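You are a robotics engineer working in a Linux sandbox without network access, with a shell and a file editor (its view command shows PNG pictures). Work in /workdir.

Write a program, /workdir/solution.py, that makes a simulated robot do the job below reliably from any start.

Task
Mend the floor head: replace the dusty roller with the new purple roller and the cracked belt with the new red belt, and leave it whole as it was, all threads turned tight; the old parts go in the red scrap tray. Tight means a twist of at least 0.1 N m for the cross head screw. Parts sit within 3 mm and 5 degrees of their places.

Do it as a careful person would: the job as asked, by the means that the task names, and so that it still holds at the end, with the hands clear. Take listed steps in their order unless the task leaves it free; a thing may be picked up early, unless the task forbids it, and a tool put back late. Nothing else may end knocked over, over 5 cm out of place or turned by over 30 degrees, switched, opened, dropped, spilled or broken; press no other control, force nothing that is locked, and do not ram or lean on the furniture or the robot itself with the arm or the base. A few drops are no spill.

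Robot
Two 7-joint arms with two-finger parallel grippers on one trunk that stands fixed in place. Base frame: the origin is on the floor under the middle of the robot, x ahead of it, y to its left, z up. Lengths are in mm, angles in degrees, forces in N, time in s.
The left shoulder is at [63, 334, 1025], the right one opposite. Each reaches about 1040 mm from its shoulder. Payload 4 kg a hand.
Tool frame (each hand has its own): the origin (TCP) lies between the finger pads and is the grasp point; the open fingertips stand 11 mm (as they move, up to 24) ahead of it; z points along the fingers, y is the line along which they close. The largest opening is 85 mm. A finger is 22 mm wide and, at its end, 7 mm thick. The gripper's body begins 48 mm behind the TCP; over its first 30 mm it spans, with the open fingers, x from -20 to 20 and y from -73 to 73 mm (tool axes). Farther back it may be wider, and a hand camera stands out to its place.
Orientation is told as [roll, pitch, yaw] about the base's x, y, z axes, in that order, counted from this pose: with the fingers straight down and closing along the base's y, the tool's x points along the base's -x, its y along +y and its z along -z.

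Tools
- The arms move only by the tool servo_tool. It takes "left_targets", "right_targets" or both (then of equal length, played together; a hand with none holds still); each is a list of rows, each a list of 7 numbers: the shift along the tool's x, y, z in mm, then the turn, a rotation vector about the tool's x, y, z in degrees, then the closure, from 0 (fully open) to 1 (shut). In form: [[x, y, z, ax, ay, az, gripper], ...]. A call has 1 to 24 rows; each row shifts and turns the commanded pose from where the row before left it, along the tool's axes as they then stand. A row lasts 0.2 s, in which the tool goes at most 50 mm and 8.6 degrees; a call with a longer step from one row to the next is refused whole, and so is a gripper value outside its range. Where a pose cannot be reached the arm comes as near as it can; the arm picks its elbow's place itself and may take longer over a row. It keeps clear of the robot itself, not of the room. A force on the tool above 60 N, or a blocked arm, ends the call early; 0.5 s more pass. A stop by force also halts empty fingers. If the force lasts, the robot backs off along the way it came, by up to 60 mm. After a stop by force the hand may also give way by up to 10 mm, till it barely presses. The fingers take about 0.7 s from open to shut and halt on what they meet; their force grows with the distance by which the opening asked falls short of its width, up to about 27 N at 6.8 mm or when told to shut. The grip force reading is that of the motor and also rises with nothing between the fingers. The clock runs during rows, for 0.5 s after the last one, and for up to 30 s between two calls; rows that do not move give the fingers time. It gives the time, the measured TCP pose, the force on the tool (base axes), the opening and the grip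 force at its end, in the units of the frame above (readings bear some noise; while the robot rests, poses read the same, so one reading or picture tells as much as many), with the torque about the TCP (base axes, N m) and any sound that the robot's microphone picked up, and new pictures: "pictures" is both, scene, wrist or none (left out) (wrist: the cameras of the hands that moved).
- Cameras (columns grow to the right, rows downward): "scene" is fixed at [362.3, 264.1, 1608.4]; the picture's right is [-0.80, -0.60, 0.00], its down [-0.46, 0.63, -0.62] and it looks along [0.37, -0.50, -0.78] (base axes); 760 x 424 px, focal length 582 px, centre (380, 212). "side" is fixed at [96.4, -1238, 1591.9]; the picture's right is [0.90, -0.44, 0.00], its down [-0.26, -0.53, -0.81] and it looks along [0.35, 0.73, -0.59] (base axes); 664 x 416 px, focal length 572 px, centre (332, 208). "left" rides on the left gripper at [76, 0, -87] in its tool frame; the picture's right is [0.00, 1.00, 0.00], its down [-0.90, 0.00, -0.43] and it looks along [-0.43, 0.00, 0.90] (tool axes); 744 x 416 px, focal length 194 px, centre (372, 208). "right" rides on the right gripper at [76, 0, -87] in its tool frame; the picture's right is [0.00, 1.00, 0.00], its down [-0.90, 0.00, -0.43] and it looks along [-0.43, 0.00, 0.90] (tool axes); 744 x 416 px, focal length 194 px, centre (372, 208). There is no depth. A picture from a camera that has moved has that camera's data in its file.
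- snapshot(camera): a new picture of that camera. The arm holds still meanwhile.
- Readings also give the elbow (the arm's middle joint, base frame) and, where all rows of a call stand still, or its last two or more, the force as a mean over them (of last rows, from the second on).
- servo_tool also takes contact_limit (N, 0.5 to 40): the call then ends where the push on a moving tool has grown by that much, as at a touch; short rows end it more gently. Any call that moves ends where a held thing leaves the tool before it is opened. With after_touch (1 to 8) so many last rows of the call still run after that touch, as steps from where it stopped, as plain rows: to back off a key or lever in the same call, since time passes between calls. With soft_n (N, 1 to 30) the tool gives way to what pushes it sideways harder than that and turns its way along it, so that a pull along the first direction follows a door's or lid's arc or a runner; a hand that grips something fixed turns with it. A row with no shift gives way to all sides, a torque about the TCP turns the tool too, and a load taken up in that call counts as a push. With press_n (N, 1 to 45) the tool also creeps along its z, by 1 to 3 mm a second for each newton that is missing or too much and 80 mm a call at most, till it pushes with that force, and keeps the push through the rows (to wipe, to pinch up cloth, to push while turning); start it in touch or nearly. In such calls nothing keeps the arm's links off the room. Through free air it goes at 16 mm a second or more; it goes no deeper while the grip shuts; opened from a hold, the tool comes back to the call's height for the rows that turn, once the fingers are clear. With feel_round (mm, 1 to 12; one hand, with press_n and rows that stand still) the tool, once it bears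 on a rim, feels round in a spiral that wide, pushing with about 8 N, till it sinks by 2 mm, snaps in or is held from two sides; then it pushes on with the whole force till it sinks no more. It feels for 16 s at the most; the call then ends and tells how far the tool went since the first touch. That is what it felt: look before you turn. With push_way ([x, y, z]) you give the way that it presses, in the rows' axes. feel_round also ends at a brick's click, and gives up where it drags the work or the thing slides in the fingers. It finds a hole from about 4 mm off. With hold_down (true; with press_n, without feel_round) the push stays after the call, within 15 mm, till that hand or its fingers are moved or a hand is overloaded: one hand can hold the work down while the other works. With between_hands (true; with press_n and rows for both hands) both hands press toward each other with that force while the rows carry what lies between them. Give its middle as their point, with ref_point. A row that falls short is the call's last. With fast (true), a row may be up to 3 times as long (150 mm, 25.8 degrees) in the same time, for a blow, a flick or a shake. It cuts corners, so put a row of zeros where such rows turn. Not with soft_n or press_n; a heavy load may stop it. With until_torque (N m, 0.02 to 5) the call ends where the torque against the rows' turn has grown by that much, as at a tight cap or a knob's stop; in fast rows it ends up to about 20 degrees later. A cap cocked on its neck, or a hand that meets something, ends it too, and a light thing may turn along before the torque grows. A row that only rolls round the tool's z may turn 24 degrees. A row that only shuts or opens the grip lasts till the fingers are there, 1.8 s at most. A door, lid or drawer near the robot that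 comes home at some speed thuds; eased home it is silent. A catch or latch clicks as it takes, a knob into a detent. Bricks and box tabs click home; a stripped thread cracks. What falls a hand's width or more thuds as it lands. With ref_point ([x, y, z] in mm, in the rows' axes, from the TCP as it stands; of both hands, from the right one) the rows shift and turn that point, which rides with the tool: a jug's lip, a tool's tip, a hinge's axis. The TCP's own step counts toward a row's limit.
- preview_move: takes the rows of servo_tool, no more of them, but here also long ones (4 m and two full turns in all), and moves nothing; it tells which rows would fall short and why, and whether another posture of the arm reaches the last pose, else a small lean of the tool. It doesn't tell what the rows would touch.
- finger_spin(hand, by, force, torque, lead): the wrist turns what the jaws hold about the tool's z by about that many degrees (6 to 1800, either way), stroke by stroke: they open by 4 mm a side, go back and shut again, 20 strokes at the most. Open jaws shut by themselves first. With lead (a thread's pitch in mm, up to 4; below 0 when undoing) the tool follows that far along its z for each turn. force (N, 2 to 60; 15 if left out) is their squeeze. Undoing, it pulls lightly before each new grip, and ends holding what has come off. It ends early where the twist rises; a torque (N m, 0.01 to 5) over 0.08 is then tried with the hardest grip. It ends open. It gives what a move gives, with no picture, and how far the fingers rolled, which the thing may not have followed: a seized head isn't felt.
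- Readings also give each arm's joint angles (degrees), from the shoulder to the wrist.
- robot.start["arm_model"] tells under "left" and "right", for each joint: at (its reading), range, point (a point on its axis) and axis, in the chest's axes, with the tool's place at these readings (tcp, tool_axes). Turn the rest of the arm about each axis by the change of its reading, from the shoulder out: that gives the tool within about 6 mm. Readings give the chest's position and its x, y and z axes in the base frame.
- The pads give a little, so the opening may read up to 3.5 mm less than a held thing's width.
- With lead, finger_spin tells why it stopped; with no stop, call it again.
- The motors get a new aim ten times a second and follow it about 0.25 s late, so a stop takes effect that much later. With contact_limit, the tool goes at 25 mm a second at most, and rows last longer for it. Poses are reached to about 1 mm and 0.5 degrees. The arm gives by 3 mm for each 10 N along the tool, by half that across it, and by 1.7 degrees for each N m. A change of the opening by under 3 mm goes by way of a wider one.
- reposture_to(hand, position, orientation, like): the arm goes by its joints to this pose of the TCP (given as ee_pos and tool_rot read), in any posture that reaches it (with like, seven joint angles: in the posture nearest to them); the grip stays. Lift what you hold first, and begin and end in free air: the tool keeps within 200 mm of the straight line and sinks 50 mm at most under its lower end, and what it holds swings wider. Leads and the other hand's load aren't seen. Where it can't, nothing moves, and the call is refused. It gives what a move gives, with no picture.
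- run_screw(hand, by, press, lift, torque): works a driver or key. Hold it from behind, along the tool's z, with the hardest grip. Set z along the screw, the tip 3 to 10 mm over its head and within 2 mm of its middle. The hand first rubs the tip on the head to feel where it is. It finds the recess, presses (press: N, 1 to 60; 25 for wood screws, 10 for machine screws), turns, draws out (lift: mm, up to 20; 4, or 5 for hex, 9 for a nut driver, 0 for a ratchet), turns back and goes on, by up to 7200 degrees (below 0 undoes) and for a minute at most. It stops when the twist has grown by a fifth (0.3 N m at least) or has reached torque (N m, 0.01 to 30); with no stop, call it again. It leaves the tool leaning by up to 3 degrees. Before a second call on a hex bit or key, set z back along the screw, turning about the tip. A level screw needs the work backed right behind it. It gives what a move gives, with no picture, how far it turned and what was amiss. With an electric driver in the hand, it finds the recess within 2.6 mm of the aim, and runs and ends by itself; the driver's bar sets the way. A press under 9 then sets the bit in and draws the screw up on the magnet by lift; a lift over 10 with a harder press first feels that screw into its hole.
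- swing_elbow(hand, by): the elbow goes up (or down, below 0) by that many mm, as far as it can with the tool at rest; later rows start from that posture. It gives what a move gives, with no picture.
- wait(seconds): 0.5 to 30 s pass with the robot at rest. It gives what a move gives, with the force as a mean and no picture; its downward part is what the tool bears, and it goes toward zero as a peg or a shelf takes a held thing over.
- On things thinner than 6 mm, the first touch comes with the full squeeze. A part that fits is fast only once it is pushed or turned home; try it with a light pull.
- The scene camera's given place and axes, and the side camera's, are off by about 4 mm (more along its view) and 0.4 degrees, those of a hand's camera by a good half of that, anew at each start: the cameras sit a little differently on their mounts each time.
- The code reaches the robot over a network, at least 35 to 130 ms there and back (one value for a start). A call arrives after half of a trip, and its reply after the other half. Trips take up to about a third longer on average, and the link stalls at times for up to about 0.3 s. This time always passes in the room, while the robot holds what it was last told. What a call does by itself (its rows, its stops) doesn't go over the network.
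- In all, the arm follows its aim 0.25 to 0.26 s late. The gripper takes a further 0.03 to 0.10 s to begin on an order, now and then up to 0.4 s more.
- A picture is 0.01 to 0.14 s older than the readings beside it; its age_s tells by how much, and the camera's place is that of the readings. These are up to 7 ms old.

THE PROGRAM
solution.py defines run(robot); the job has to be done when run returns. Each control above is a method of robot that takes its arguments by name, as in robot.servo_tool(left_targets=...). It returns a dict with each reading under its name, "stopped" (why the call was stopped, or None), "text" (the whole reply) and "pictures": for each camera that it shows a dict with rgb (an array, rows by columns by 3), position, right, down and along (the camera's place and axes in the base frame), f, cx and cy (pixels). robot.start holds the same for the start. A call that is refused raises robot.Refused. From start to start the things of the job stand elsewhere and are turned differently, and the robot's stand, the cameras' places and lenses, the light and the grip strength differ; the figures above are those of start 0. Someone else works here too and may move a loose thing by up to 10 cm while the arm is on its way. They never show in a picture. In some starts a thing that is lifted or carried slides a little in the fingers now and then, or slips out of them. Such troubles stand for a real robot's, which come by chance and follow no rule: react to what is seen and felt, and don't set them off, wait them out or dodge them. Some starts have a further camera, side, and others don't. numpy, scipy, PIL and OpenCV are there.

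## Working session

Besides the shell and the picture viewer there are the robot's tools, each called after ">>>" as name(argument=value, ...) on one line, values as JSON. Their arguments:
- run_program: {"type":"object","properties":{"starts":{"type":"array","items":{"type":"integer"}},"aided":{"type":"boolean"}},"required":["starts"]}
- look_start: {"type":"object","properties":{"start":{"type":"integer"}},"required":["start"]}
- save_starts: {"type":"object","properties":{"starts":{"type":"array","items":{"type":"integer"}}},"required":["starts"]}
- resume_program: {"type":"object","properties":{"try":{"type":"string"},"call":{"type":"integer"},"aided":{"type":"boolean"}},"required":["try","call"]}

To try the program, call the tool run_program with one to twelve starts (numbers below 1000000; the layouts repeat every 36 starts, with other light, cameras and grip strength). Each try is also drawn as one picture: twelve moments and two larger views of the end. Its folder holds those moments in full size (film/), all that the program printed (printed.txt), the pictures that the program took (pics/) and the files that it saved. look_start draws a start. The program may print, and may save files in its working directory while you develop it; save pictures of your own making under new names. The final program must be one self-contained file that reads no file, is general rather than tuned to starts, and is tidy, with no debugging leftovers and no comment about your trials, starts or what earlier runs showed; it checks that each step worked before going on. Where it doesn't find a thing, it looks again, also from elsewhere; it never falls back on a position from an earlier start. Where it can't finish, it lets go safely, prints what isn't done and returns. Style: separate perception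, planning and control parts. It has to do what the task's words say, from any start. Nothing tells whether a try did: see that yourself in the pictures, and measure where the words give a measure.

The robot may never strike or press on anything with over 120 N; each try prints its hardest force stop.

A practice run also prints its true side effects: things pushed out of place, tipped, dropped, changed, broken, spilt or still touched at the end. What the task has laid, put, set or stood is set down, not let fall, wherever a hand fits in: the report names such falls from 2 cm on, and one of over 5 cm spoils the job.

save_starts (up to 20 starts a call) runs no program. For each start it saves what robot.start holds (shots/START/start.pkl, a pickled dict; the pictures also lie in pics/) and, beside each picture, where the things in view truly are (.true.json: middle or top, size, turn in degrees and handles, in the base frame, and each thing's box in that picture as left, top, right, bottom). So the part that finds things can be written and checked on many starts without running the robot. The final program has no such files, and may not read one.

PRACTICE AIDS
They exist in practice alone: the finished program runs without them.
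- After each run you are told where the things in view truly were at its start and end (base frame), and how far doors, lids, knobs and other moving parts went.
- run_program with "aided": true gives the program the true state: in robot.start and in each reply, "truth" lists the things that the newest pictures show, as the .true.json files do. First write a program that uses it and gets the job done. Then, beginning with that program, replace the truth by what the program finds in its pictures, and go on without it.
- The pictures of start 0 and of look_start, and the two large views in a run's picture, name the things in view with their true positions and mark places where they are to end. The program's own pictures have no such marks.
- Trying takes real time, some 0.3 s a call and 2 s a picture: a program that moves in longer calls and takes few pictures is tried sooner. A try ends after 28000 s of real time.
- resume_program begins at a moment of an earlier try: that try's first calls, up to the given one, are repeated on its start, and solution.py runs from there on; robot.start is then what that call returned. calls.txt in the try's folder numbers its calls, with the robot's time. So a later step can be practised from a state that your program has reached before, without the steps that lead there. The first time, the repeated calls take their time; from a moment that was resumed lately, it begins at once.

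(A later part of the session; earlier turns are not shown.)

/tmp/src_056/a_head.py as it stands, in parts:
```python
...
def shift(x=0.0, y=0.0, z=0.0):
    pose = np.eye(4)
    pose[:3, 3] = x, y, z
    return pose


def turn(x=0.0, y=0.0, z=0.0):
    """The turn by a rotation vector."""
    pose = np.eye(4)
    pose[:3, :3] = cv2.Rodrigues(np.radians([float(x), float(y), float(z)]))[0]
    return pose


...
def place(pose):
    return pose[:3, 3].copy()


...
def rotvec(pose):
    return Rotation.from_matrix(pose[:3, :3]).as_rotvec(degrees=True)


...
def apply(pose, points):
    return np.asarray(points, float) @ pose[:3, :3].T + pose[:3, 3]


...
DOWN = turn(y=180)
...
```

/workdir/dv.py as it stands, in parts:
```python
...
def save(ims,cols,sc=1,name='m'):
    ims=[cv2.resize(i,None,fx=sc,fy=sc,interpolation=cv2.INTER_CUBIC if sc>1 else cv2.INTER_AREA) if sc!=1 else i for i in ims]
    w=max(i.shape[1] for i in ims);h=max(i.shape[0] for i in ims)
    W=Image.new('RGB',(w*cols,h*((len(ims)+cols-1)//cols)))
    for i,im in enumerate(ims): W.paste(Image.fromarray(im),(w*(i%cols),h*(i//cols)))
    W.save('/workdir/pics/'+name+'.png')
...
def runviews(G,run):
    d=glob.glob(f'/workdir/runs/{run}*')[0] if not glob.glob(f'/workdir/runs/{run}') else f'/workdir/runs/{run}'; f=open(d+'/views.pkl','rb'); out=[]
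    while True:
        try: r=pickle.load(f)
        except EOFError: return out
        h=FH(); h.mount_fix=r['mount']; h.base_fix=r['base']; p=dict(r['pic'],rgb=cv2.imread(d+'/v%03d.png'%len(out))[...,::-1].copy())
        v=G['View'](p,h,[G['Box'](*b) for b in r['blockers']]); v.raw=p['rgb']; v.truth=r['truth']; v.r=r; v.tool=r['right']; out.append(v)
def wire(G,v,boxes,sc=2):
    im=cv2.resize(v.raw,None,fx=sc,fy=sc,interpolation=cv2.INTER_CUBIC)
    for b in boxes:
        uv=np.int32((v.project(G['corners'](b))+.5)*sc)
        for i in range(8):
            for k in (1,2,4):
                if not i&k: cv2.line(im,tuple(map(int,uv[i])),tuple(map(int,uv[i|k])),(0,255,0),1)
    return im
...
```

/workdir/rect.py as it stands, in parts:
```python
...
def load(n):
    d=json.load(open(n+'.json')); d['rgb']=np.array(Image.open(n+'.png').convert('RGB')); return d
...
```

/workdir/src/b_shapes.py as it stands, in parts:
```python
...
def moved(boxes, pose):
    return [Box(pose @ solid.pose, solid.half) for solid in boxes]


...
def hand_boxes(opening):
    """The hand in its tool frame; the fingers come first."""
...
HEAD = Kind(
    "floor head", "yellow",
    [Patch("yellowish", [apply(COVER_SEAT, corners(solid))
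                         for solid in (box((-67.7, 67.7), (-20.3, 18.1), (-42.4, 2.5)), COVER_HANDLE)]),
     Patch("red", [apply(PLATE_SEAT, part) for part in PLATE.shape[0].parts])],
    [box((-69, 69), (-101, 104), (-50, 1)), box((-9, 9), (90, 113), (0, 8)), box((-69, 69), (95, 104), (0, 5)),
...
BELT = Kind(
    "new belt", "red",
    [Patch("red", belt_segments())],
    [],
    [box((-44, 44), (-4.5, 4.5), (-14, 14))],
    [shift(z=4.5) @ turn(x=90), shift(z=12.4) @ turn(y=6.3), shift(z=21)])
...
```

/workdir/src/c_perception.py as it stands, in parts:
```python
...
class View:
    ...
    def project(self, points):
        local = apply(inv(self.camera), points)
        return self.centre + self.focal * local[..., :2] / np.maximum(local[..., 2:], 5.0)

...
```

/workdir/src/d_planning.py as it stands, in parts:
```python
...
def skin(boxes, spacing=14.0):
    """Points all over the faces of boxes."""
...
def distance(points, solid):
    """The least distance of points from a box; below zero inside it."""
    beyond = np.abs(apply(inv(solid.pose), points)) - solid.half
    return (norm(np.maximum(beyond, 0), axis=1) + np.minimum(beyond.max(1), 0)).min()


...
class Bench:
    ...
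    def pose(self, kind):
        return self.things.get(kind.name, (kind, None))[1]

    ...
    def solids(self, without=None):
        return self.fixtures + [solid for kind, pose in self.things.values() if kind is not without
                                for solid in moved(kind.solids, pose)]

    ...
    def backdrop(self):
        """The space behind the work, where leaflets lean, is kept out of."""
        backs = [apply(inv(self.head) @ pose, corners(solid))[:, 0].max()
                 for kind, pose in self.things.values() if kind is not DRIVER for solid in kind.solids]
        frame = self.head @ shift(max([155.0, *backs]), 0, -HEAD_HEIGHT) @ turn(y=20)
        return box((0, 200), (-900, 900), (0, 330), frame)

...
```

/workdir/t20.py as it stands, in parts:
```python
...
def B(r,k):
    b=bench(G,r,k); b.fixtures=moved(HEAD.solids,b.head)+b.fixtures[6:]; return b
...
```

```bash
cd /workdir && sed -n 1,420p src/f_job.py
```

```text
# ======================================================================================
# Handling: looking, picking up and setting down
# ======================================================================================

REST = {"left": shift(430, 400, 1050) @ turn(z=90) @ DOWN, "right": shift(500, -480, 1050) @ turn(z=20) @ DOWN}
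REST_JOINTS = {"left": [8, 12, 4, 92, -1, 76, 87], "right": [10, 25, 45, 80, -18, 82, -125]}
SURVEYS = [[shift(x, y, 1010) @ turn(y=-6) @ turn(z=yaw) @ DOWN for x, y, yaw in stops] for stops in (
    ((640, -500, 5), (640, -280, 10), (620, -70, 20)),
    ((560, -30, 30), (700, -200, 20), (700, -420, 10), (560, -620, 5)))]
# Yaw, lean about x, lean about y and distance of the views that tie each camera to its hand.
CALIBRATION = {
    "right": ((10, 0, 0, 165), (90, 0, -28, 185), (180, -25, 0, 180), (180, 30, 0, 180), (270, 0, 0, 175)),
    "left": ((0, -20, -30, 200), (90, -35, 0, 180), (180, 0, -25, 190), (240, -25, -25, 205))}
MEETING = shift(-50, 180, 110)
STAGES = {"left": shift(-70, 235, 140), "right": shift(0, 136, 140)}
WAY_TO_TRAY = ((-70, -270), (10, -150), (-80, -50), (10, 60), (-70, 150))
PLATE_LIFT = 11.0
ATTEMPTS = 7
TIGHT = 0.16
SCREW_SEARCH = ((0, 0), (0, 0), (1.3, 0), (-1.3, 0), (0, 1.2), (0, -1.2))
ROLLER_WIGGLES = ((1.0, 0), (1.5, 2), (1.5, -4), (2.0, 4), (2.5, -6), (2.5, 6))


class Handler:
    """The two hands at the bench."""

    def __init__(self, robot):
        self.link = Link(robot)
        self.left, self.right = Hand(self.link, "left"), Hand(self.link, "right")
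        self.bench = None
        self.earlier_views = []

    def look(self, hand, at=None):
        """Take a picture with a hand's camera; at is a held thing that is meant to show in it."""
        blockers = []
        for each in (self.left, self.right):
            boxes = hand_boxes(each.width)[:10 if each is hand else None]
            if each.load and each.load.kind is not at:
                boxes += moved(each.load.kind.solids, each.load.grip)
            blockers += [Box(solid.pose, solid.half + 1.5) for solid in moved(boxes, each.pose)]
        return View(self.link.ask("snapshot", camera=hand.side)["pictures"][hand.side], hand, blockers)

    def travel(self, hand, goal):
        gently = {"pace": 25, "swing": 6} if hand.load else {}
        hand.move(*self.bench.route(hand.side, hand.aim, goal, hand.body()), **gently)

    def can_travel(self, hand, goal, *further):
        """Whether a hand gets to a goal and on through further poses, with some turn of the wrist to spare."""
        route = [*self.bench.route(hand.side, hand.aim, goal, hand.body()), *further]
        return hand.reaches(*route, route[-1] @ turn(z=10), route[-1] @ turn(z=-10))

    def withdraw(self, hand):
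        """Take a hand to its rest, and its arm back into the usual posture if the wrist has flipped over."""
        with suppress(FellShort):
            self.travel(hand, REST[hand.side])
        if np.abs(hand.reading("joint angles") - REST_JOINTS[hand.side]).max() > 70:
            hand.reposture(REST[hand.side], REST_JOINTS[hand.side])

    def survey(self, stops):
        views = []
        for stop in stops:
            self.right.move(shift(z=max(stop[2, 3] - self.right.aim[2, 3], 0)) @ self.right.aim, stop,
                            opening=None if self.right.load else FULL_OPENING)
            views.append(self.look(self.right))
        return views

    def look_down_on(self, points):
        hand, views = self.right, []
        for point in points:
            self.travel(hand, self.bench.vantage(point, hand.body() + hand_boxes(FULL_OPENING)))
            hand.spread(FULL_OPENING)
            views.append(self.look(hand))
        return views

    def look_at(self, pose, all_round=False):
        """Look at a place from two sides, or from four."""
        asides = [(0, y, 0) for y in sorted((-55, 55), key=lambda y: abs(pose[1, 3] + y - self.right.aim[1, 3]))]
        if all_round:
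            asides = [(0, 80, 0), (-80, 0, 0), (0, -80, 0), (110, 0, 0)]
        return self.look_down_on(place(pose) + asides)

    def look_for_changes(self):
        """Take the pictures of the way to the tray once more."""
        hand, views = self.right, []
        for earlier in self.earlier_views:
            self.travel(hand, earlier.tool)
            hand.spread(FULL_OPENING)
            views.append(self.look(hand))
            views[-1].compare(earlier, self.bench.table + HEAD_HEIGHT / 2)
        return views

    def spot(self, kind, views):
        """Note where the views show a thing; tell whether they do."""
        bench = self.bench
        found = locate(views, kind, bench.table, bench.screens(kind), bench.pose(kind), kind.name in bench.fallen)
        if found is not None:
            self.bench.note(kind, found)
        return found is not None

    def find(self, kind):
        """Look for a thing where it was last seen, then over the whole bench, then from elsewhere."""
        def look_closely():
            return self.spot(kind, self.look_at(self.bench.pose(kind), kind.name in self.bench.fallen))

        last = self.bench.pose(kind)
        if kind.colour == "changed":
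            seen = self.spot(kind, self.look_for_changes())
        else:
            seen = last is not None and look_closely() or any(self.spot(kind, self.survey(stops)) for stops in SURVEYS)
            if seen and (last is None or apart(last, self.bench.pose(kind))[0] > 80):
                look_closely()
        if not seen:
            raise Setback(f"the {kind.name} is not to be seen")
        return self.bench.pose(kind)

    def take(self, kind, grasps):
        """Shut the right hand on a thing that was just found."""
        hand, pose = self.right, self.bench.pose(kind)
        for grasp in self.bench.ranked(kind, pose, grasps(pose))[:60]:
            target = pose @ grasp.tool
            start, *way_in = (eased("right", target @ shift(z=-back)) for back in (75, 45, 28, 0))
            if hand.reaches(start, target):
                break
        else:
            raise Setback(f"the {kind.name} is out of reach")
        hand.spread(grasp.opening)
        self.travel(hand, start)
        if not (kind.name in self.bench.fallen
                or still_there(self.look(hand), kind, pose, self.bench.table, self.bench.solids(kind))):
            raise Setback(f"the {kind.name} is no longer where it was")
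        if hand.home_in(*way_in, pace=5, touch=3):
            short = apart(hand.pose, target)[0]
            hand.move(hand.aim @ shift(z=-1), settle=0)
            if short > (12 if kind is PLATE else 9):
                self.bench.failed_grasps.append(target)
                raise Setback(f"something is in the way of the {kind.name}")
        self.bench.failed_grasps.append(target)
        hand.grip(kind, pose, grasp.width)
        self.bench.failed_grasps.pop()
        x, _, z = place(inv(target) @ hand.pose)
        hand.load_pose = hand.pose @ inv(grasp.tool @ canted(-grasp.cant) @ shift(x, 0, z))
        self.bench.forget(kind)

    def lift(self, hand, height):
        start = hand.aim
        if hand.shove(z=height, pace=4, touch=12):
            name = hand.load.kind.name
            hand.move(start, pace=3, touch=15)
            self.let_go(hand)
            raise Stuck(f"the {name} is stuck")

    def gauge(self, holder, watcher=None):
        """Measure how a hand's load sits in its fingers."""
        kind = holder.load.kind
        found = in_fingers(self.look(watcher or holder, kind), holder)
        if found.share < 0.35:
            raise Setback(f"the {kind.name} does not sit right in the fingers")
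        holder.load_pose = found.pose

    def let_go(self, hand, gap=14, back=45):
        """Open the fingers and draw them back from their load."""
        self.bench.note(hand.load.kind, hand.load_pose)
        hand.release(hand.width + gap)
        hand.move(eased(hand.side, hand.aim @ shift(z=-back)), pace=12)

    def set_down_here(self, hand):
        hand.shove(z=self.bench.table - hand.pose[2, 3], pace=2.5, touch=2)
        self.let_go(hand)

    def set_down(self, pose, gap=14):
        """Lower the right hand's load till it stands on what is under it, and let go."""
        hand, target = self.right, self.right.holding_at(pose)
        self.travel(hand, shift(z=40) @ target)
        touched = hand.move(shift(z=-10) @ target, pace=3, touch=2)
        if not touched or hand.pose[2, 3] > target[2, 3] + 15:
            hand.shove(z=30)
            raise Setback(f"there is no clear place under the {hand.load.kind.name}")
        self.let_go(hand, gap)

    def set_down_at_one_of(self, poses, gap=14):
        hand = self.right
        for pose in itertools.islice(poses, 40):
            if self.can_travel(hand, hand.holding_at(pose)):
                self.set_down(pose, gap)
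                return
        raise Setback(f"there is no room for the {hand.load.kind.name}")

    def park(self):
        """Leave the right hand's load on the table; the sole plate stays on the head."""
        kind, grip, _ = self.right.load
        if kind is PLATE:
            self.set_down_here(self.right)
        else:
            self.set_down_at_one_of(self.bench.parking(kind, grip))

    def pick_up(self, kind, grasps, height):
        """Find a thing and lift it with the right hand, unless that holds it already."""
        if not self.right.load:
            self.find(kind)
            self.take(kind, grasps)
            self.lift(self.right, height)

    def recover(self):
        """After a setback: note what was lost and free empty hands."""
        self.link.act("wait", seconds=1)
        for hand in (self.left, self.right):
            if hand.lost_load:
                self.bench.note_fall(hand.load.kind, hand.load_pose)
                hand.load = None
            if not hand.load and apart(hand.aim, REST[hand.side])[0] > 20:
                hand.release(hand.width + 8 * (hand.closure == 1))
                with suppress(Setback):
                    hand.move(eased(hand.side, hand.aim @ shift(z=-50)), pace=5, touch=15)
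        if not self.left.load and self.bench:
            self.withdraw(self.left)


# ======================================================================================
# The job
# ======================================================================================

class Job(Handler):
    """The steps of the repair. Each one can be begun anew after a setback."""

    def __init__(self, robot):
        super().__init__(robot)
        self.driver_home = None
        self.driving_in = False
        self.tight = [True] * len(SCREW_HEADS)

    def calibrate(self, hand, head, views=()):
        """Look at the head from several sides and fit it together with the camera's mount."""
        views, focus = list(views), apply(head, (-5, 68, 4))
        for yaw, lean_x, lean_y, reach in CALIBRATION[hand.side]:
            tool = (shift(*focus) @ turn(lean_x, lean_y) @ turn(z=yaw) @ DOWN
                    @ shift(*-CAMERA_ON_HAND) @ shift(z=-reach))
            if not overreach(hand.side, tool):
                self.travel(hand, tool)
                views.append(self.look(hand))
        found = fit(views, HEAD, head, (20, 20, 20, 0, 0, 5), calibrate=True)
        if found.share < 0.6:
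            raise Setback("the pictures of the floor head do not agree")
        return found.pose

    def size_up(self):
        """Find the head and the things about it, and tie both cameras to it."""
        for hand in (self.left, self.right):
            hand.reposture(REST[hand.side], REST_JOINTS[hand.side])
        views = []
        for stops in SURVEYS:
            views += self.survey(stops)
            found = search(views, HEAD, range(610, 860, 25))
            if convincing(found):
                break
        else:
            raise Setback("the floor head is not to be seen")
        self.bench = Bench(found.pose)
        self.spot(DRIVER, views)
        self.bench = Bench(self.calibrate(self.right, found.pose, views))
        self.bench.map_table(views)
        self.bench.note(PLATE, self.bench.head @ PLATE_SEAT)
        self.bench.note(COVER, self.bench.head @ COVER_SEAT)
        for kind in (DRIVER, TRAY, ROLLER, BELT):
            self.spot(kind, views)
        self.withdraw(self.right)
        fix = shift(*(place(self.bench.head) - place(self.calibrate(self.left, self.bench.head))))
        self.left.base_fix, self.left.aim = fix @ self.left.base_fix, fix @ self.left.aim
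        self.withdraw(self.left)

    def make_room(self):
        """Lay the new belt aside if it lies where the sole plate is to rest."""
        if not self.right.load:
            self.find(BELT)
            if not self.bench.plate_would_bar_belt():
                return
            self.take(BELT, belt_grasps)
            self.lift(self.right, 45)
        self.park()

    # ---- screws

    def take_driver(self):
        if not self.right.load:
            self.find(DRIVER)
            self.take(DRIVER, driver_grasps)
            if self.driver_home is None:
                self.driver_home = self.right.load_pose
                self.bench.fixtures += moved([DRIVER_STAND], self.driver_home)
            self.lift(self.right, 90)

    def driver_at(self, point):
        """The tool pose that holds the driver upright with its tip at a point of the head's frame."""
        return self.right.holding_at(self.bench.head @ shift(*(point - DRIVER_TIP)))

    def gauge_driver(self):
        """Measure how the driver sits in the fingers; its bit shows best over the yellow cover."""
        self.travel(self.right, self.driver_at(apply(COVER_SEAT, (-62, -2.5, 22))))
        pose = driver_in_fingers(self.look(self.right, DRIVER), self.right.load_pose)
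        if pose is None:
            raise Setback("the screwdriver's bit is not to be seen")
        self.right.load_pose = pose

    def push_way_bar(self):
        """The left fingertips push the bar's green end in while the right hand holds the driver out to them."""
        self.gauge_driver()
        driver = self.bench.head @ shift(-65, 118, 216) @ turn(z=80)
        self.travel(self.right, self.right.holding_at(driver))
        bar = shift(*apply(self.right.load_pose, DRIVER_BAR)) @ attitude(driver)
        far, near, home = (bar @ shift(x=gap) @ turn(y=75) @ DOWN @ shift(z=-FINGERTIP) for gap in (130, 40, 5))
        self.left.move(far, near, opening=0)
        self.left.move(home, pace=2, touch=4, settle=0)
        self.driving_in = "click" in self.link.reply["text"]
        self.left.move(far, REST["left"])
        if not self.driving_in:
            raise Setback("the driver's way bar did not click over")

    def set_bit(self, point):
        """Lower the bit onto a screw's head."""
        self.gauge_driver()
        above, *way_down = (self.driver_at(point + (0, 0, height)) for height in (14, 8, 3, -9))
        self.travel(self.right, above)
        self.right.home_in(*way_down, point=apply(self.right.load.grip, DRIVER_TIP), pace=2, touch=2)

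    def bit_height(self):
        """The height of the bit's tip over the top of a tight screw."""
        return apply(inv(self.bench.head) @ self.right.load_pose, DRIVER_TIP)[2] - SCREW_HEADS[0, 2]

    def undo_screw(self, point, again):
        """Pressing runs the driver; a screw that comes out raises the bit. Tell whether the screw is loose."""
        self.set_bit(point)
        heights = []
        while len(heights) < 3 or heights[-1] - heights[-2] > 0.4:
            self.right.press(10, 7)
            heights.append(self.bit_height())
        note("heights", np.array(heights))
        return heights[-1] - min(heights) > 2 or again and heights[-1] > 0.6

    def tighten_screw(self, point):
        """Run the screw in till the twist rises, which a slow turn of the hand watches for. Tell whether it did."""
        self.set_bit(point + (0, 0, 5))
        heights = [self.bit_height()]
        for rows in (8, 8, 24, 12):
            twisted = self.right.press(10, rows, swivel=-0.2, until_torque=TIGHT)
            heights.append(self.bit_height())
            note("heights", np.array(heights), twisted)
            if twisted and heights[-1] < 0.5:
                return True
            if len(heights) > 2 and heights[-2] - heights[-1] < 0.5 and not twisted:
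                break
        return False

    def turn_screws(self, inward):
        self.take_driver()
        if inward and not self.driving_in:
            self.push_way_bar()
        for number, point in enumerate(SCREW_HEADS):
            for attempt, offset in enumerate(SCREW_SEARCH):
                if self.tight[number] != inward:
                    aim = point + (*offset, 0)
                    self.tight[number] = self.tighten_screw(aim) if inward else not self.undo_screw(aim, attempt > 0)
                    self.right.shove(z=24, pace=6)
            if self.tight[number] != inward:
                raise Setback("a screw does not turn")

    def return_driver(self):
        hand = self.right
        if not hand.holds(DRIVER):
            return
        for x, y in ((0, 0), (2, 0), (-2, 0), (0, 2), (0, -2), (4, 0), (-4, 0)):
            self.gauge_driver()
            target = hand.holding_at(self.driver_home @ shift(x, y))
            self.travel(hand, shift(z=85) @ target)
            hand.home_in(*(shift(z=height) @ target for height in (76, 68, -2)),
                         point=apply(hand.load.grip, DRIVER_TIP), pace=4, touch=5)
            if 3 < hand.pose[2, 3] - target[2, 3] < 45:
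                hand.press(4, 16, soft_n=1)
            if hand.pose[2, 3] < target[2, 3] + 8:
                self.let_go(hand, gap=30, back=70)
                self.withdraw(hand)
                return
            hand.move(shift(z=85) @ target, pace=8)
        raise Setback("the screwdriver does not go into its stand")

    # ---- taking apart

    def carry_plate(self, goal):
        """Bring the plate over a place. Its screws ride loose in it, so it is kept level and just clear of the head."""
        hand, head = self.right, self.bench.head
        if not hand.load:
            self.find(PLATE)
            self.take(PLATE, plate_grasps)
            hand.load_pose = shift(z=hand.pose[2, 3] - PLATE_HOLD - hand.load_pose[2, 3]) @ hand.load_pose
        self.lift(hand, head[2, 3] + PLATE_LIFT - hand.load_pose[2, 3])
        way = (head @ shift(z=PLATE_LIFT - stop[2, 3]) @ stop for stop in (shift(10, -18) @ PLATE_SEAT, goal))
        if hand.move(*map(hand.holding_at, way), pace=5, touch=4):
            self.park()
            raise Setback("the sole plate caught on something")

    def take_off_plate(self):
        """Rest the plate on the back of the head. If it does not come away, the screws are undone once more."""
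        if any(self.tight):
            self.turn_screws(inward=False)
        self.return_driver()
        try:
            self.carry_plate(PLATE_REST)
        except Stuck:
            self.tight = [True] * len(SCREW_HEADS)
            raise
        self.park()

    def fetch_cover(self, height):
        """Lift the cover by its handle. One that has fallen over is first stood up, a turn at a time."""
        for _ in range(4):
            self.pick_up(COVER, cover_grasps, height)
            if self.right.load.grip[2, 2] < -0.8:
                return
            self.park()
            if self.bench.pose(COVER)[2, 2] < 0.8:
                self.bench.fallen.add(COVER.name)
        raise Setback("the belt cover does not stand up")
```

```bash
cd /workdir && sed -n 421,800p src/f_job.py
```

```text
    def take_off_cover(self):
        self.fetch_cover(55)
        self.park()

    def eye_way_to_tray(self):
        """See where the tray is, and keep the pictures: an old part that falls on the way will show against them."""
        self.earlier_views = self.look_down_on(apply(self.bench.head, [(x, y, 0) for x, y in WAY_TO_TRAY]))
        if not self.spot(TRAY, self.earlier_views[:2]):
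            self.find(TRAY)

    def scrap(self, y):
        """Lay the right hand's load lengthwise in the tray, some way aside from its middle."""
        tray, (kind, grip, _) = self.bench.pose(TRAY), self.right.load
        spot, rest = tray @ turn(z=0 if tray[0, 0] > 0 else 180) @ shift(0, y, 4), rest_for(kind, grip)
        rest = shift(x=-(rest @ kind.solids[0].pose)[0, 3]) @ rest
        self.set_down_at_one_of(sorted((spot @ turn(z=yaw) @ rest for yaw in (0, 180)),
                                       key=lambda pose: apart(pose, self.right.load_pose)[1]), gap=7)

    def pull_off_belt(self):
        """Hook a fingertip into the narrow gap behind the old belt, pinch the belt and pull it off its pulleys."""
        hand, head = self.right, self.bench.head

        def fingertip_at(y, z, lean=0):
            return head @ shift(1, y, z) @ turn(x=-lean) @ shift(0, 8, FINGERTIP) @ turn(z=180) @ DOWN

        hand.spread(16)
        self.travel(hand, fingertip_at(112, 35, 25))
        hand.home_in(fingertip_at(112, 12, 25))
        hand.move(fingertip_at(112, -12, 25), pace=3, touch=4)
        hand.move(fingertip_at(116, -12, 25), fingertip_at(116, -12), pace=2, swing=3, touch=15)
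        hand.move(fingertip_at(116, -33), pace=3, touch=15)
        hand.move(fingertip_at(114, -33), opening=0)
        hand.grip(OLD_BELT, head @ shift(y=3) @ BELT_SEAT, BELT_WIDTH)
        hand.move(fingertip_at(128, -33), pace=2, touch=15)

    def scrap_belt(self):
        hand = self.right
        if not hand.load:
            if OLD_BELT.name in self.bench.fallen:
                self.find(OLD_BELT)
                if self.bench.in_tray(OLD_BELT):
                    return
                self.take(OLD_BELT, belt_grasps)
            else:
                self.eye_way_to_tray()
                self.pull_off_belt()
            self.lift(hand, 50)
        self.scrap(26)

    def take_roller(self, kind):
        """No fingers fit beside a roller in the head: the left hand raises it by its pulley and the right takes over."""
        left, right, head, pose = self.left, self.right, self.bench.head, self.bench.pose(kind)
        if not self.bench.in_channel(pose):
            self.take(kind, roller_grasps)
            return
        end = max(apply(inv(head) @ pose, ROLLER_MIDDLE + [(0, -105, 0), (0, 105, 0)]), key=lambda point: point[1])
        pulley, raised = (head @ shift(*point) @ turn(x=-35) @ turn(z=90) @ DOWN @ shift(z=-16)
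                          for point in (end, (-38, end[1] - 4, 34)))
        middle = head @ shift(-38.5, 13, 7) @ turn(x=14)
        hold = middle @ turn(z=90) @ DOWN @ shift(z=-18)
        right.spread(45)
        self.travel(right, shift(y=-40) @ hold @ shift(z=-80))
        left.spread(42)
        self.travel(left, pulley @ shift(z=-60))
        left.home_in(pulley @ shift(z=-30), pulley, pace=4, touch=5)
        left.grip(kind, pose, 31)
        try:
            if left.move(shift(z=12) @ left.aim, raised, pace=3, touch=25):
                raise Setback(f"the {kind.name} is jammed")
            right.move(hold @ shift(z=-60))
            right.home_in(hold @ shift(z=-30), hold, pace=4, touch=5)
            right.grip(kind, middle @ shift(y=end[1] - 131), ROLLER_WIDTH)
            self.bench.forget(kind)
        except Setback:
            right.move(hold @ shift(z=-60), opening=45)
            left.move(pulley, pace=3, touch=10)
            raise
        finally:
            left.release(45)
        left.move(left.aim @ shift(z=-70), pace=15)
        self.withdraw(left)

    def scrap_roller(self):
        if not self.right.load:
            if OLD_ROLLER.name not in self.bench.fallen:
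                self.eye_way_to_tray()
            if not (OLD_ROLLER.name in self.bench.fallen and self.spot(OLD_ROLLER, self.look_for_changes())):
                self.bench.note(OLD_ROLLER, self.bench.head @ ROLLER_SEAT)
            if self.bench.in_tray(OLD_ROLLER):
                return
            self.take_roller(OLD_ROLLER)
            self.lift(self.right, 50)
        self.scrap(-18)

    # ---- putting together

    def off_seat(self, kind, seat):
        """How a part is seen to sit, as its pose in the frame of its place."""
        target = self.bench.head @ seat
        others = [solid for other, pose in self.bench.things.values() if other.name not in (kind.name, ROLLER.name, BELT.name)
                  for solid in moved(other.solids, pose)]
        found = fit(self.look_at(target), kind, target, (5, 5, 0, 0, 0, 3), others)
        note("seated", kind.name, place(inv(target) @ found.pose), rotvec(inv(target) @ found.pose), found[1:], _tru(kind))
        if not convincing(found):
            raise Setback(f"the {kind.name} is not to be seen in its place")
        return inv(target) @ found.pose

    def press_home(self, kind, seat, spots):
        """Press on spots of a part with shut fingers and check that they lie as low as they should."""
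        hand, target = self.right, self.bench.head @ seat
        hand.spread(0)
        for force in (5, 15):
            heights = []
            for spot in spots:
                top = target @ shift(*spot) @ turn(z=90) @ DOWN @ shift(z=-FINGERTIP)
                hand.move(shift(z=40) @ top)
                hand.move(shift(z=-8) @ top, pace=4, touch=force)
                heights.append(hand.pose[2, 3] - top[2, 3])
                hand.move(shift(z=40) @ top, settle=0)
            note("press heights", kind.name, np.array(heights))
            if max(np.abs(heights)) < 2.5:
                return
        raise Setback(f"the {kind.name} is not down in its place")

    def fetch_roller(self):
        """Get the new roller into the right hand with its square ends level; each new grip takes out some of its roll."""
        hand = self.right
        for _ in range(4):
            if not hand.load:
                self.find(ROLLER)
                self.take_roller(ROLLER)
                self.lift(hand, 45)
            self.gauge(hand)
            level, roll = unrolled(DOWN @ hand.load.grip)
            hand.load_pose = hand.pose @ DOWN @ level @ turn(y=np.clip(roll, -20, 20))
            if fit_for_slots(hand.load.grip):
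                return
            self.park()
        raise Setback("the new roller does not sit right in the fingers")

    def fit_roller(self):
        """Wiggle the roller's ends into their slots till the fingers meet the housing; it slides down from there."""
        hand, seat = self.right, self.bench.head @ ROLLER_SEAT

        def sunk():
            return hand.load_pose[2, 3] < seat[2, 3] + 24.5

        self.fetch_roller()
        self.travel(hand, hand.holding_at(shift(z=60) @ seat))
        self.fetch_roller()
        hand.move(hand.holding_at(shift(z=50) @ seat), pace=8, swing=3)
        hand.home_in(*(hand.holding_at(seat @ shift(0, 0.3, height)) for height in (42, 34, 16)), pace=2, touch=1.5)
        for radius, roll in ROLLER_WIGGLES:
            if not sunk():
                height = hand.load_pose[2, 3] - seat[2, 3]
                ring = [seat @ shift(radius * np.cos(angle), radius * np.sin(angle), height) @ turn(y=roll)
                        for angle in np.radians(range(0, 400, 40))]
                hand.push((0, 0, -1), 2.5, hand.path(tuple(map(hand.holding_at, ring)), 5, 5), soft_n=3)
                note("roller wiggle", place(inv(seat) @ hand.load_pose))
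        hand.press(4, 8, soft_n=1)
        note("roller", place(inv(seat) @ hand.load_pose))
        if not sunk():
            hand.shove(z=25, pace=5)
            raise Setback("the new roller's ends missed their slots")
        self.let_go(hand, gap=3.3)
        self.bench.fallen.add(ROLLER.name)
        self.press_home(ROLLER, ROLLER_SEAT, [(0, y, ROLLER_WIDTH / 2) for y in (-62, 62)])
        self.bench.note(ROLLER, seat)

    def gauge_belt(self, holder):
        """A pinched belt shows its loop to its own hand's camera, one held by its faces only to the other hand's."""
        watcher, side = (self.left, 1) if holder is self.right else (self.right, -1)
        self.withdraw(watcher)
        self.travel(holder, self.bench.head @ STAGES[holder.side] @ turn(z=180) @ DOWN)
        if holder.pinching:
            self.gauge(holder)
            return
        watcher.spread(40)
        self.travel(watcher, shift(*place(holder.load_pose)) @ attitude(self.bench.head) @ shift(50, 83 * side, -25)
                    @ turn(x=-55 * side) @ DOWN)
        self.gauge(holder, watcher)
        self.withdraw(watcher)

    def pass_belt(self, giver, taker, tools):
        """The taker shuts on the belt's faces in one of some tool poses, told in the belt's frame."""
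        belt = giver.load_pose
        for tool in self.bench.meetings([belt @ tool for tool in tools], moved(hand_boxes(giver.width + 12), giver.pose)):
            if self.can_travel(taker, tool @ shift(z=-90), tool):
                break
        else:
            raise Setback("the hands cannot meet to pass the new belt")
        taker.spread(28)
        self.travel(taker, tool @ shift(z=-90))
        taker.move(tool @ shift(z=-45))
        if taker.home_in(tool, pace=5, touch=3):
            raise Setback("the fingers ran into the new belt")
        taker.grip(BELT, belt, BELT_WIDTH)
        giver.release(giver.width + 12)
        giver.move(giver.aim @ shift(z=-30), giver.aim @ shift(z=-130), pace=20)

    def hand_belt_over(self):
        """The left hand takes the belt by the end that sticks out of the right hand."""
        grip = self.right.load.grip
        end = 1 if apply(inv(grip), (0, 0, 20))[0] < -5 else -1
        yaw = (270 if end * grip[0, 0] > 0 else 90) - 35 * self.right.pinching
        self.travel(self.right, self.bench.head @ MEETING @ turn(x=45) @ turn(z=yaw) @ DOWN)
        self.pass_belt(self.right, self.left, belt_end_holds(end))

    def take_belt_back(self):
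        """The right hand takes the belt by its middle, as it must to push it onto the pulleys."""
        left = self.left
        self.gauge_belt(left)
        if left.load.grip[2, 2] < 0:
            left.load_pose = left.load_pose @ turn(x=180)
        yaw = 90 if left.load.grip[2, 0] < 0 else -90
        offer = left.holding_at(self.bench.head @ MEETING @ shift(y=30) @ turn(x=55) @ turn(z=yaw))
        offers = (offer @ turn(z=roll) for roll in (0, -20, 20, -40, 40))
        self.travel(left, next((tool for tool in offers if self.can_travel(left, tool)), offer))
        self.pass_belt(left, self.right, [shift(8, 0, -9.5) @ turn(z=180) @ DOWN @ shift(z=-FINGERTIP)])

    def fetch_belt(self, above):
        """Get the new belt into the right hand in a measured grip that suits the pulleys."""
        hand = self.right
        if not self.left.load:
            self.pick_up(BELT, belt_grasps, 45)
        for _ in range(3):
            if self.left.load:
                self.take_belt_back()
            self.gauge_belt(hand)
            if hand.load.grip[2, 2] > 0:
                hand.load_pose = hand.load_pose @ turn(x=180)
            if fit_for_pulleys(hand.load.grip) and hand.reaches(hand.holding_at(above)):
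                return
            self.hand_belt_over()
        raise Setback("the new belt does not sit right in the fingers")

    def nudge_belt_home(self):
        """Push on both ends of the belt with shut fingertips."""
        hand, seat = self.right, self.bench.head @ BELT_SEAT
        hand.spread(0)
        for x in (-51, 51):
            home = seat @ shift(x, BELT_WIDTH / 2) @ turn(x=-35) @ turn(z=180) @ DOWN @ shift(0, -7, -FINGERTIP)
            beside = shift(*seat[:3, 1] * 14) @ home
            self.travel(hand, shift(z=45) @ beside)
            hand.home_in(beside, home, pace=3, touch=3)
            hand.move(beside, shift(z=45) @ beside, pace=8)

    def fit_belt(self):
        """Lower the belt beside its pulleys and push it sideways onto them."""
        hand, seat = self.right, self.bench.head @ BELT_SEAT
        above, outward = seat @ shift(0, 17, 45), seat[:3, 1]
        self.fetch_belt(above)
        self.travel(hand, hand.holding_at(above))
        hand.move(hand.holding_at(seat @ shift(y=17)), pace=4, touch=4)
        hand.home_in(*(hand.holding_at(seat @ shift(0, y, 1)) for y in (15, 12.5, 5)), pace=1.5, touch=2)
        hand.push(-outward, 4, [hand.aim] * 4, feel_round=4)
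        note("belt", place(inv(seat) @ hand.load_pose), rotvec(inv(seat) @ hand.load_pose))
        out = (inv(seat) @ hand.load_pose)[1, 3]
        if out > 2.5:
            hand.shove(*outward * (17 - out), pace=3)
            hand.shove(z=45, pace=5)
            raise Setback("the new belt does not go onto its pulleys")
        self.bench.note(BELT, hand.load_pose)
        hand.release(13.5)
        hand.shove(*outward * 2)
        hand.shove(z=50, pace=4)
        sits = self.off_seat(BELT, BELT_SEAT)
        if not in_place(sits):
            self.nudge_belt_home()
            sits = self.off_seat(BELT, BELT_SEAT)
        if not in_place(sits):
            raise Setback("the new belt is not in its place")

    def settle(self, seat, way_down, spots):
        """Let the held part find its place under a light, yielding push, and check that it has."""
        hand, target, kind = self.right, self.bench.head @ seat, self.right.load.kind
        self.gauge(hand)
        tools = [hand.holding_at(target @ shift(0, y, z)) for y, z in way_down]
        hand.move(tools[0], swing=3)
        hand.home_in(*tools[1:], pace=3, touch=3)
        hand.press(8, 10, soft_n=1)
        note("put", place(inv(target) @ hand.load_pose))
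        if hand.load_pose[2, 3] > target[2, 3] + 6:
            hand.shove(z=tools[0][2, 3] - hand.pose[2, 3], pace=4)
            raise Setback(f"the {kind.name} did not go down into its place")
        self.let_go(hand)
        self.press_home(kind, seat, spots)
        if not in_place(self.off_seat(kind, seat)):
            raise Setback(f"the {kind.name} is not in its place")
        self.bench.note(kind, target)

    def put_on_cover(self):
        self.fetch_cover(30)
        self.travel(self.right, self.right.holding_at(self.bench.head @ COVER_SEAT @ shift(0, 3.5, 60)))
        self.settle(COVER_SEAT, ((3.5, 55), (3.5, 48), (3.5, 18), (0, 15), (0, 12), (0, -2)), ((-50, 0, 2.5), (50, 0, 2.5)))

    def put_on_plate(self):
        self.carry_plate(PLATE_SEAT)
        self.settle(PLATE_SEAT, ((0, PLATE_LIFT), (0, 9), (0, 7), (0, -2)), ((0, -50, 5), (0, 50, 5)))

    def steps(self):
        return [
            ("find the floor head", self.size_up),
            ("make room behind it", self.make_room),
            ("undo the screws", lambda: self.turn_screws(inward=False)),
            ("take off the sole plate", self.take_off_plate),
            ("take off the belt cover", self.take_off_cover),
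            ("scrap the cracked belt", self.scrap_belt),
            ("scrap the dusty roller", self.scrap_roller),
            ("fit the new roller", self.fit_roller),
            ("fit the new belt", self.fit_belt),
            ("put the belt cover back", self.put_on_cover),
            ("put the sole plate back", self.put_on_plate),
            ("tighten the screws", lambda: self.turn_screws(inward=True)),
            ("put the screwdriver back", self.return_driver),
            ("take the hands clear", lambda: self.withdraw(self.right))]

    # ---- setbacks

    def lay_aside(self):
        """Put down what the right hand holds, so that it can be gripped afresh."""
        self.return_driver()
        if self.right.holds(PLATE, COVER, ROLLER, BELT):
            self.park()

    def attempt(self, step, attempts=ATTEMPTS):
        """Try a step till it works; if it never does, return the last setback."""
        trouble = None
        for count in range(attempts):
            try:
                if count:
                    self.recover()
                if count % 3 == 2:
                    self.lay_aside()
                step()
                return None
            except Setback as setback:
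                trouble = setback
        return trouble

    def leave_off(self):
        """Empty both hands and take them clear."""
        if self.left.holds(BELT) and not self.right.load:
            self.take_belt_back()
        self.return_driver()
        if self.right.load:
            self.park()
        for hand in (self.left, self.right):
            if hand.load:
                self.set_down_here(hand)
            self.withdraw(hand)


def run(robot):
    job = Job(robot)
    steps_left = job.steps()
    while steps_left:
        trouble = job.attempt(steps_left[0][1])
        if trouble:
            if job.bench:
                job.attempt(job.leave_off, attempts=2)
            print(f"Stopped because {trouble}. Not done: {'; '.join(name for name, _ in steps_left)}.")
            return
        steps_left.pop(0)
    print("The floor head is mended.")
```

```bash
cd /workdir && cat t20.py dv.py && ls runs | tail -22 && ls runs/058*/ | head -50
```

```text
from dv import *
import time
G={}; exec(src(*'abcd'),G); globals().update({k:v for k,v in G.items() if k[0]!='_'})
np.set_printoptions(precision=0)
def B(r,k):
    b=bench(G,r,k); b.fixtures=moved(HEAD.solids,b.head)+b.fixtures[6:]; return b
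def show(b,K,f,n=2,pose=None):
    pose=b.pose(K) if pose is None else pose; t=time.time(); R=b.ranked(K,pose,f(pose))
    for g in R[:n]:
        T=pose@g.tool; P=approach(T,g.opening)
        print('   tip',apply(g.tool,(0,0,FINGERTIP)),'lean',lean_and_yaw(T)[0][:2],'yaw %.0f w %g cost %.1f gap %.1f room %.1f'%(lean_and_yaw(T)[1],g.width,g.cost,b.clearance(P,K),b.room_at(P[P[:,2]<b.table+22]).min(initial=4)),len(R),'%.1fs'%(time.time()-t))
    return R
if __name__=='__main__':
  for r,k in (('056_start52',1),('056_start53',8),('053_start60',3),('056_start48',8),('056_start61',8),('056_start55',1),('056_start50',8)):
    print(r); show(B(r,k),BELT,belt_grasps)
  for r in ('056_start51','056_start40','053_start38','053_start56'): print(r); show(B(r,7),ROLLER,roller_grasps,1)
  b=B('056_start56',4)
  for ang,z in ((-124.8,16.5),(140,15)):
    pose=shift(690,-88,720+z)@turn(x=ang); print('cover',ang)
    for i in range(4):
        b.note(COVER,pose); g=show(b,COVER,cover_grasps,1)[0]; grip=inv(g.tool)
        if grip[2,2]<-.8: break
        pose=next(b.parking(COVER,grip)); print('  ->',place(pose),rotvec(pose))
import pickle, numpy as np, cv2
from PIL import Image
def loadv(s,run='031'): return pickle.load(open(f'/workdir/runs/{run}_start{s}/views.pkl','rb'))
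def save(ims,cols,sc=1,name='m'):
    ims=[cv2.resize(i,None,fx=sc,fy=sc,interpolation=cv2.INTER_CUBIC if sc>1 else cv2.INTER_AREA) if sc!=1 else i for i in ims]
    w=max(i.shape[1] for i in ims);h=max(i.shape[0] for i in ims)
    W=Image.new('RGB',(w*cols,h*((len(ims)+cols-1)//cols)))
    for i,im in enumerate(ims): W.paste(Image.fromarray(im),(w*(i%cols),h*(i//cols)))
    W.save('/workdir/pics/'+name+'.png')
import glob
def src(*letters):
    return ''.join(open(glob.glob('/workdir/src/%s_*.py'%l)[0]).read() for l in letters)
class FH:
    def __init__(s): s.mount_fix=np.eye(4); s.base_fix=np.eye(4); s.pose=np.eye(4)
def mkviews(G,s,run='031'):
    V=loadv(s,run); H={'left':FH(),'right':FH()}; out={}
    for k,v in V.items():
        bl=[G['Box'](b.pose,b.half+2) for side,(T,w) in v['hands'].items() for b in G['moved'](G['hand_boxes'](w)[:(10 if side==v['side'] else None)],T)]
        out[k]=G['View'](v['pic'],H[v['side']],bl); out[k].raw=v['pic']['rgb']; out[k].truth=v['truth']; out[k].tool=v['hands'][v['side']][0]
    return out
def tru(V,n):
    for v in V.values():
        for t in v.truth:
            if t['name']==n: return t
def overlay(G,v,shape,pose,blockers=(),sc=3,pad=25,crop=True):
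    im=cv2.resize(v.raw,None,fx=sc,fy=sc,interpolation=cv2.INTER_CUBIC); allp=[]
    for p in shape:
        P,N=G['outline'](v,p.parts,pose,blockers)
        if not len(P): continue
        uv=v.project(G['apply'](pose,P)); e=G['edge_offsets'](v,p.colour,uv,N,3); allp.append(uv)
        for q,ee in zip(uv,e): cv2.circle(im,tuple(np.int32(np.round(((q+.5)*sc-.5)))),1 if sc>=3 else 0,(0,255,0) if abs(ee)<.6 else (0,255,255) if abs(ee)<1.2 else (255,255,255) if ee==ee else (0,0,255),-1)
    if not crop or not allp: return im if not crop else im[:10,:10]
    a=np.concatenate(allp); lo=np.maximum(a.min(0)-pad,0).astype(int)*sc; hi=(a.max(0)+pad).astype(int)*sc
    return im[lo[1]:hi[1],lo[0]:hi[0]]
np.set_printoptions(precision=2,suppress=True,linewidth=170)
def calib(G,s):
    V=mkviews(G,s); t=tru(V,'grey sole plate')['centre']; H={}
    for pre in ('','l_'): H[pre]=G['fit']([v for k,v in V.items() if k[:-1] in (pre+'s',pre+'c')],G['HEAD'],G['shift'](t[0],t[1]-5,780),[20,20,20,0,0,5],calibrate=True).pose
    return V,H
import json
def oldview(G,run,name,hand,w):
    d=json.load(open(f'/workdir/runs/{run}_start26/{name}.json')); d['rgb']=np.array(Image.open(f'/workdir/runs/{run}_start26/{name}.png').convert('RGB'))
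    t=G['turn']; T=G['shift'](*d['tcp'])@t(z=d['rot'][2])@t(y=d['rot'][1])@t(x=d['rot'][0])@G['DOWN']
    v=G['View'](d,hand,[G['Box'](b.pose,b.half+2) for b in G['moved'](G['hand_boxes'](w)[:10],T)]); v.raw=d['rgb']; v.truth=d['truth']; v.tool=T; return v
def runviews(G,run):
    d=glob.glob(f'/workdir/runs/{run}*')[0] if not glob.glob(f'/workdir/runs/{run}') else f'/workdir/runs/{run}'; f=open(d+'/views.pkl','rb'); out=[]
    while True:
        try: r=pickle.load(f)
        except EOFError: return out
        h=FH(); h.mount_fix=r['mount']; h.base_fix=r['base']; p=dict(r['pic'],rgb=cv2.imread(d+'/v%03d.png'%len(out))[...,::-1].copy())
        v=G['View'](p,h,[G['Box'](*b) for b in r['blockers']]); v.raw=p['rgb']; v.truth=r['truth']; v.r=r; v.tool=r['right']; out.append(v)
def wire(G,v,boxes,sc=2):
    im=cv2.resize(v.raw,None,fx=sc,fy=sc,interpolation=cv2.INTER_CUBIC)
    for b in boxes:
        uv=np.int32((v.project(G['corners'](b))+.5)*sc)
        for i in range(8):
            for k in (1,2,4):
                if not i&k: cv2.line(im,tuple(map(int,uv[i])),tuple(map(int,uv[i|k])),(0,255,0),1)
    return im
def bench(G,run,k):
    B=pickle.load(open(f'/workdir/runs/{run}/state{k}.pkl','rb'))['B']; K={k.name:k for k in list(G.values()) if isinstance(k,G['Kind'])}
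    b=G['Bench'](B['head']); vars(b).update(B,things={n:(K[n],p) for n,p in B['things'].items()},fixtures=[G['Box'](*x) for x in B['fixtures']]); return b
def plan(G,b,extra=()):
    im=cv2.resize(np.uint8(np.dstack([np.where(b.room>0,220,90)]*3)),None,fx=3,fy=3,interpolation=cv2.INTER_NEAREST)
    for s,c in [(s,(0,0,255)) for s in b.solids()]+[(s,(255,0,0)) for s in extra]:
        p=(G['apply'](np.linalg.inv(b.head),G['corners'](s))[:,:2]-G['MAP_CORNER'])[:,::-1]; cv2.polylines(im,[cv2.convexHull(np.int32(p))],True,c,1)
    return im
053_start39
053_start43
053_start45
053_start52
053_start56
053_start60
054_start52
055_start56
056_start40
056_start44
056_start47
056_start48
056_start50
056_start51
056_start52
056_start53
056_start54
056_start55
056_start56
056_start61
057_start52
058_start56
calls.txt
film
film.png
log.txt
pics
printed.txt
solution.py
state4.pkl
v000.png
v001.png
v002.png
v003.png
v004.png
v005.png
v006.png
v007.png
v008.png
v009.png
v010.png
v011.png
views.pkl
```

```bash
cd /workdir && cat > t21.py <<'E'
from t20 import *
V=runviews(G,'057_start52'); print(len(V))
b=B('056_start52',1); print(place(b.pose(BELT)), rotvec(b.pose(BELT)), b.pose(BELT)[:3,0])
ims=[]
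for v in V[:3]:
    c=np.int32(v.project(place(b.pose(BELT)))); x=np.clip(c[0]-110,0,744-220); y=np.clip(c[1]-100,0,416-200)
    ims.append(cv2.resize(v.raw[y:y+200,x:x+220],None,fx=2,fy=2,interpolation=cv2.INTER_CUBIC))
save(ims,3)
E
python t21.py; grep -v "^[0-9]* [rl] " runs/057_start52/log.txt | cut -c1-170 | head -12
```

```text
33
[ 826. -328.  726.] [ 63. -79. -79.] [-0. -1.  0.]
STEP 0 find the floor head call 0 t 0.0 real 0
4 VIEW 0 right
6 VIEW 1 right
8 VIEW 2 right
SPOT screwdriver [ 830.7 -461.9  725. ] [-0.  0.  0.] | T 
10 VIEW 3 right
12 VIEW 4 right
14 VIEW 5 right
16 VIEW 6 right
18 VIEW 7 right
SPOT screwdriver [ 828.6 -459.8  724.5] [-0.  0. -0.] | T [829, -460, 879] -90.0 0 ; [828, -460, 775] [828, -460, 726] [0.01, 0, 1]
SPOT scrap tray [ 657.4 -570.2  718.8] [0.  0.  0.1] | T -90.0
```

View /workdir/pics/m.png

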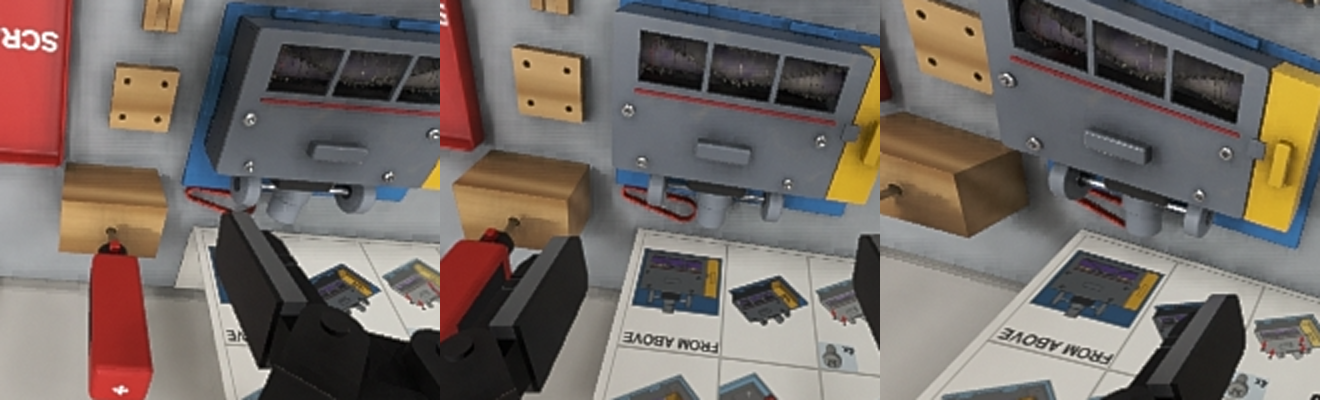

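```bash
cd /workdir && grep -n "touch\|SETBACK" runs/057_start52/log.txt | cut -c1-150 | head -20; grep -o '"name": "[^"]*"' shots/16/pics/*scene*.true.json | sort -u | tr '\n' ' '; python - <<'E'
import json,glob
for f in glob.glob('/workdir/shots/16/pics/*scene*.true.json'):
    d=json.load(open(f)); d=d if isinstance(d,list) else d.get('things')
    for t in d:
        if any(k in t['name'] for k in ('leaf','sheet','card','red belt','stand','manual')): print({k:v for k,v in t.items() if k!='box'})
E
```

```text
48:41 r 7 c 830.4,-330.5,768.3   -9.7,-11,72.1 F 1,-0.3,0.8 M -0.02,0,0.03 w 10.8 row 2: touch J 1,72,19,33,-29,64,-95
50:SETBACK something is in the way of the new belt
65:57 r 7 c 831.1,-332.5,767.8   -10.5,-11.3,72.4 F 0,-0.6,-0.5 M -0.01,-0.01,-0.01 w 10.6 row 3: touch J 1,71,17,35,-27,62,-95
67:SETBACK something is in the way of the new belt
83:74 r 7 c 836.3,-324,764   6.3,21.8,-106.2 F 1.8,1.1,0.3 M -0.05,0.08,-0.04 w 11.8 row 4: touch J -10,78,-13,24,-7,68,83
85:SETBACK something is in the way of the new belt
102:92 r 7 c 831.3,-334.9,764.8   10.7,12.8,-106.7 F 1.9,-1.9,0.4 M 0.08,0.08,0.07 w 10.4 row 3: touch J -8,72,-17,35,7,59,74
104:SETBACK something is in the way of the new belt
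121:110 r 7 c 821.9,-358.2,750.6   11.6,12.5,-106.9 F -0.1,-0.5,0.8 M 0.02,0.03,-0.02 w 8.4 row 6: touch J -5,70,3,41,-15,54,85
123:SETBACK something is in the way of the new belt
139:127 r 7 c 828.7,-333,765.6   -10.7,3.1,71.3 F 2.2,0.5,1.7 M 0.01,0.1,-0.06 w 8.3 row 3: touch J 10,79,52,23,-46,75,-101
141:SETBACK something is in the way of the new belt
157:144 r 7 c 836.3,-326.1,764   6.8,22.3,-105.7 F 3.6,-1.6,1.4 M 0.02,0.06,0.05 w 11.6 row 5: touch J -4,77,16,26,-39,70,91
159:SETBACK something is in the way of the new belt
"name": "dusty roller" "name": "grey sole plate" "name": "purple roller" "name": "red belt" "name": "scrap" "name": "yellow belt cover" {'name': 'red belt', 'centre': [827.0, -327.0, 724.0], 'size': [9.0, 88.0, 31.0], 'yaw': 52.0, 'tilt': 90, 'foot_top_z': [720.0, 729.0]}
```

```bash
cd /workdir && cat > t21.py <<'E'
from t20 import *
np.set_printoptions(precision=1)
V=runviews(G,'057_start52')
b=B('056_start52',1)
T=[((830.4,-330.5,768.3),(-9.7,-11,72.1),10.8),((831.1,-332.5,767.8),(-10.5,-11.3,72.4),10.6),((836.3,-324,764),(6.3,21.8,-106.2),11.8),((831.3,-334.9,764.8),(10.7,12.8,-106.7),10.4),((821.9,-358.2,750.6),(11.6,12.5,-106.9),8.4),((828.7,-333,765.6),(-10.7,3.1,71.3),8.3),((836.3,-326.1,764),(6.8,22.3,-105.7),11.6)]
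for p,(r,q,y),w in T:
    P=shift(*p)@turn(z=y)@turn(y=q)@turn(x=r)@DOWN
    H=moved(hand_boxes(w),P); S=b.solids(BELT)+[b.backdrop()]
    D=np.array([[distance(skin([h],3),s) for s in S] for h in H]); o=np.argsort(D.ravel())[:3]
    print(apply(inv(b.pose(BELT))@P,(0,0,24)),P[:3,2],[(divmod(int(i),len(S)),round(float(D.ravel()[i]),1)) for i in o])
print(len(HEAD.solids),len(S))
ims=[]
for v in (V[0],V[1],V[-2],V[-3]):
    c=np.int32(v.project(np.array([800.,-310,750]))); x=np.clip(c[0]-70,0,744-140); y=np.clip(c[1]-45,0,416-90)
    ims.append(wire(G,v,moved([HEAD.solids[3],HEAD.solids[5]],b.head),4)[4*y:4*y+360,4*x:4*x+560])
save(ims,2)
E
python t21.py
```

```text
[-2.2 18.8 -8.9] [ 0.2  0.1 -1. ] [((13, 17), -3.0), ((3, 8), 0.2), ((3, 7), 0.3)]
[ -0.5  18.4 -10.4] [ 0.2  0.1 -1. ] [((13, 17), -3.9), ((3, 8), 0.7), ((12, 17), 0.9)]
[-14.4  15.5 -11.8] [ 0.2  0.3 -0.9] [((10, 17), -5.1), ((7, 8), 0.0), ((7, 7), 0.2)]
[  1.1  15.5 -11.1] [ 0.2  0.2 -1. ] [((7, 8), -0.0), ((7, 7), 0.3), ((7, 5), 1.3)]
[26.1  1.3 -7.7] [ 0.3  0.1 -1. ] [((7, 13), -1.8), ((7, 7), -1.1), ((7, 8), -0.3)]
[ 6.5 15.7 -7.7] [ 0.2 -0.1 -1. ] [((3, 8), 0.9), ((3, 7), 1.0), ((2, 5), 1.2)]
[-12.6  15.6 -12.5] [ 0.2  0.3 -0.9] [((10, 17), -7.4), ((7, 8), 0.5), ((7, 7), 0.8)]
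13 22
```

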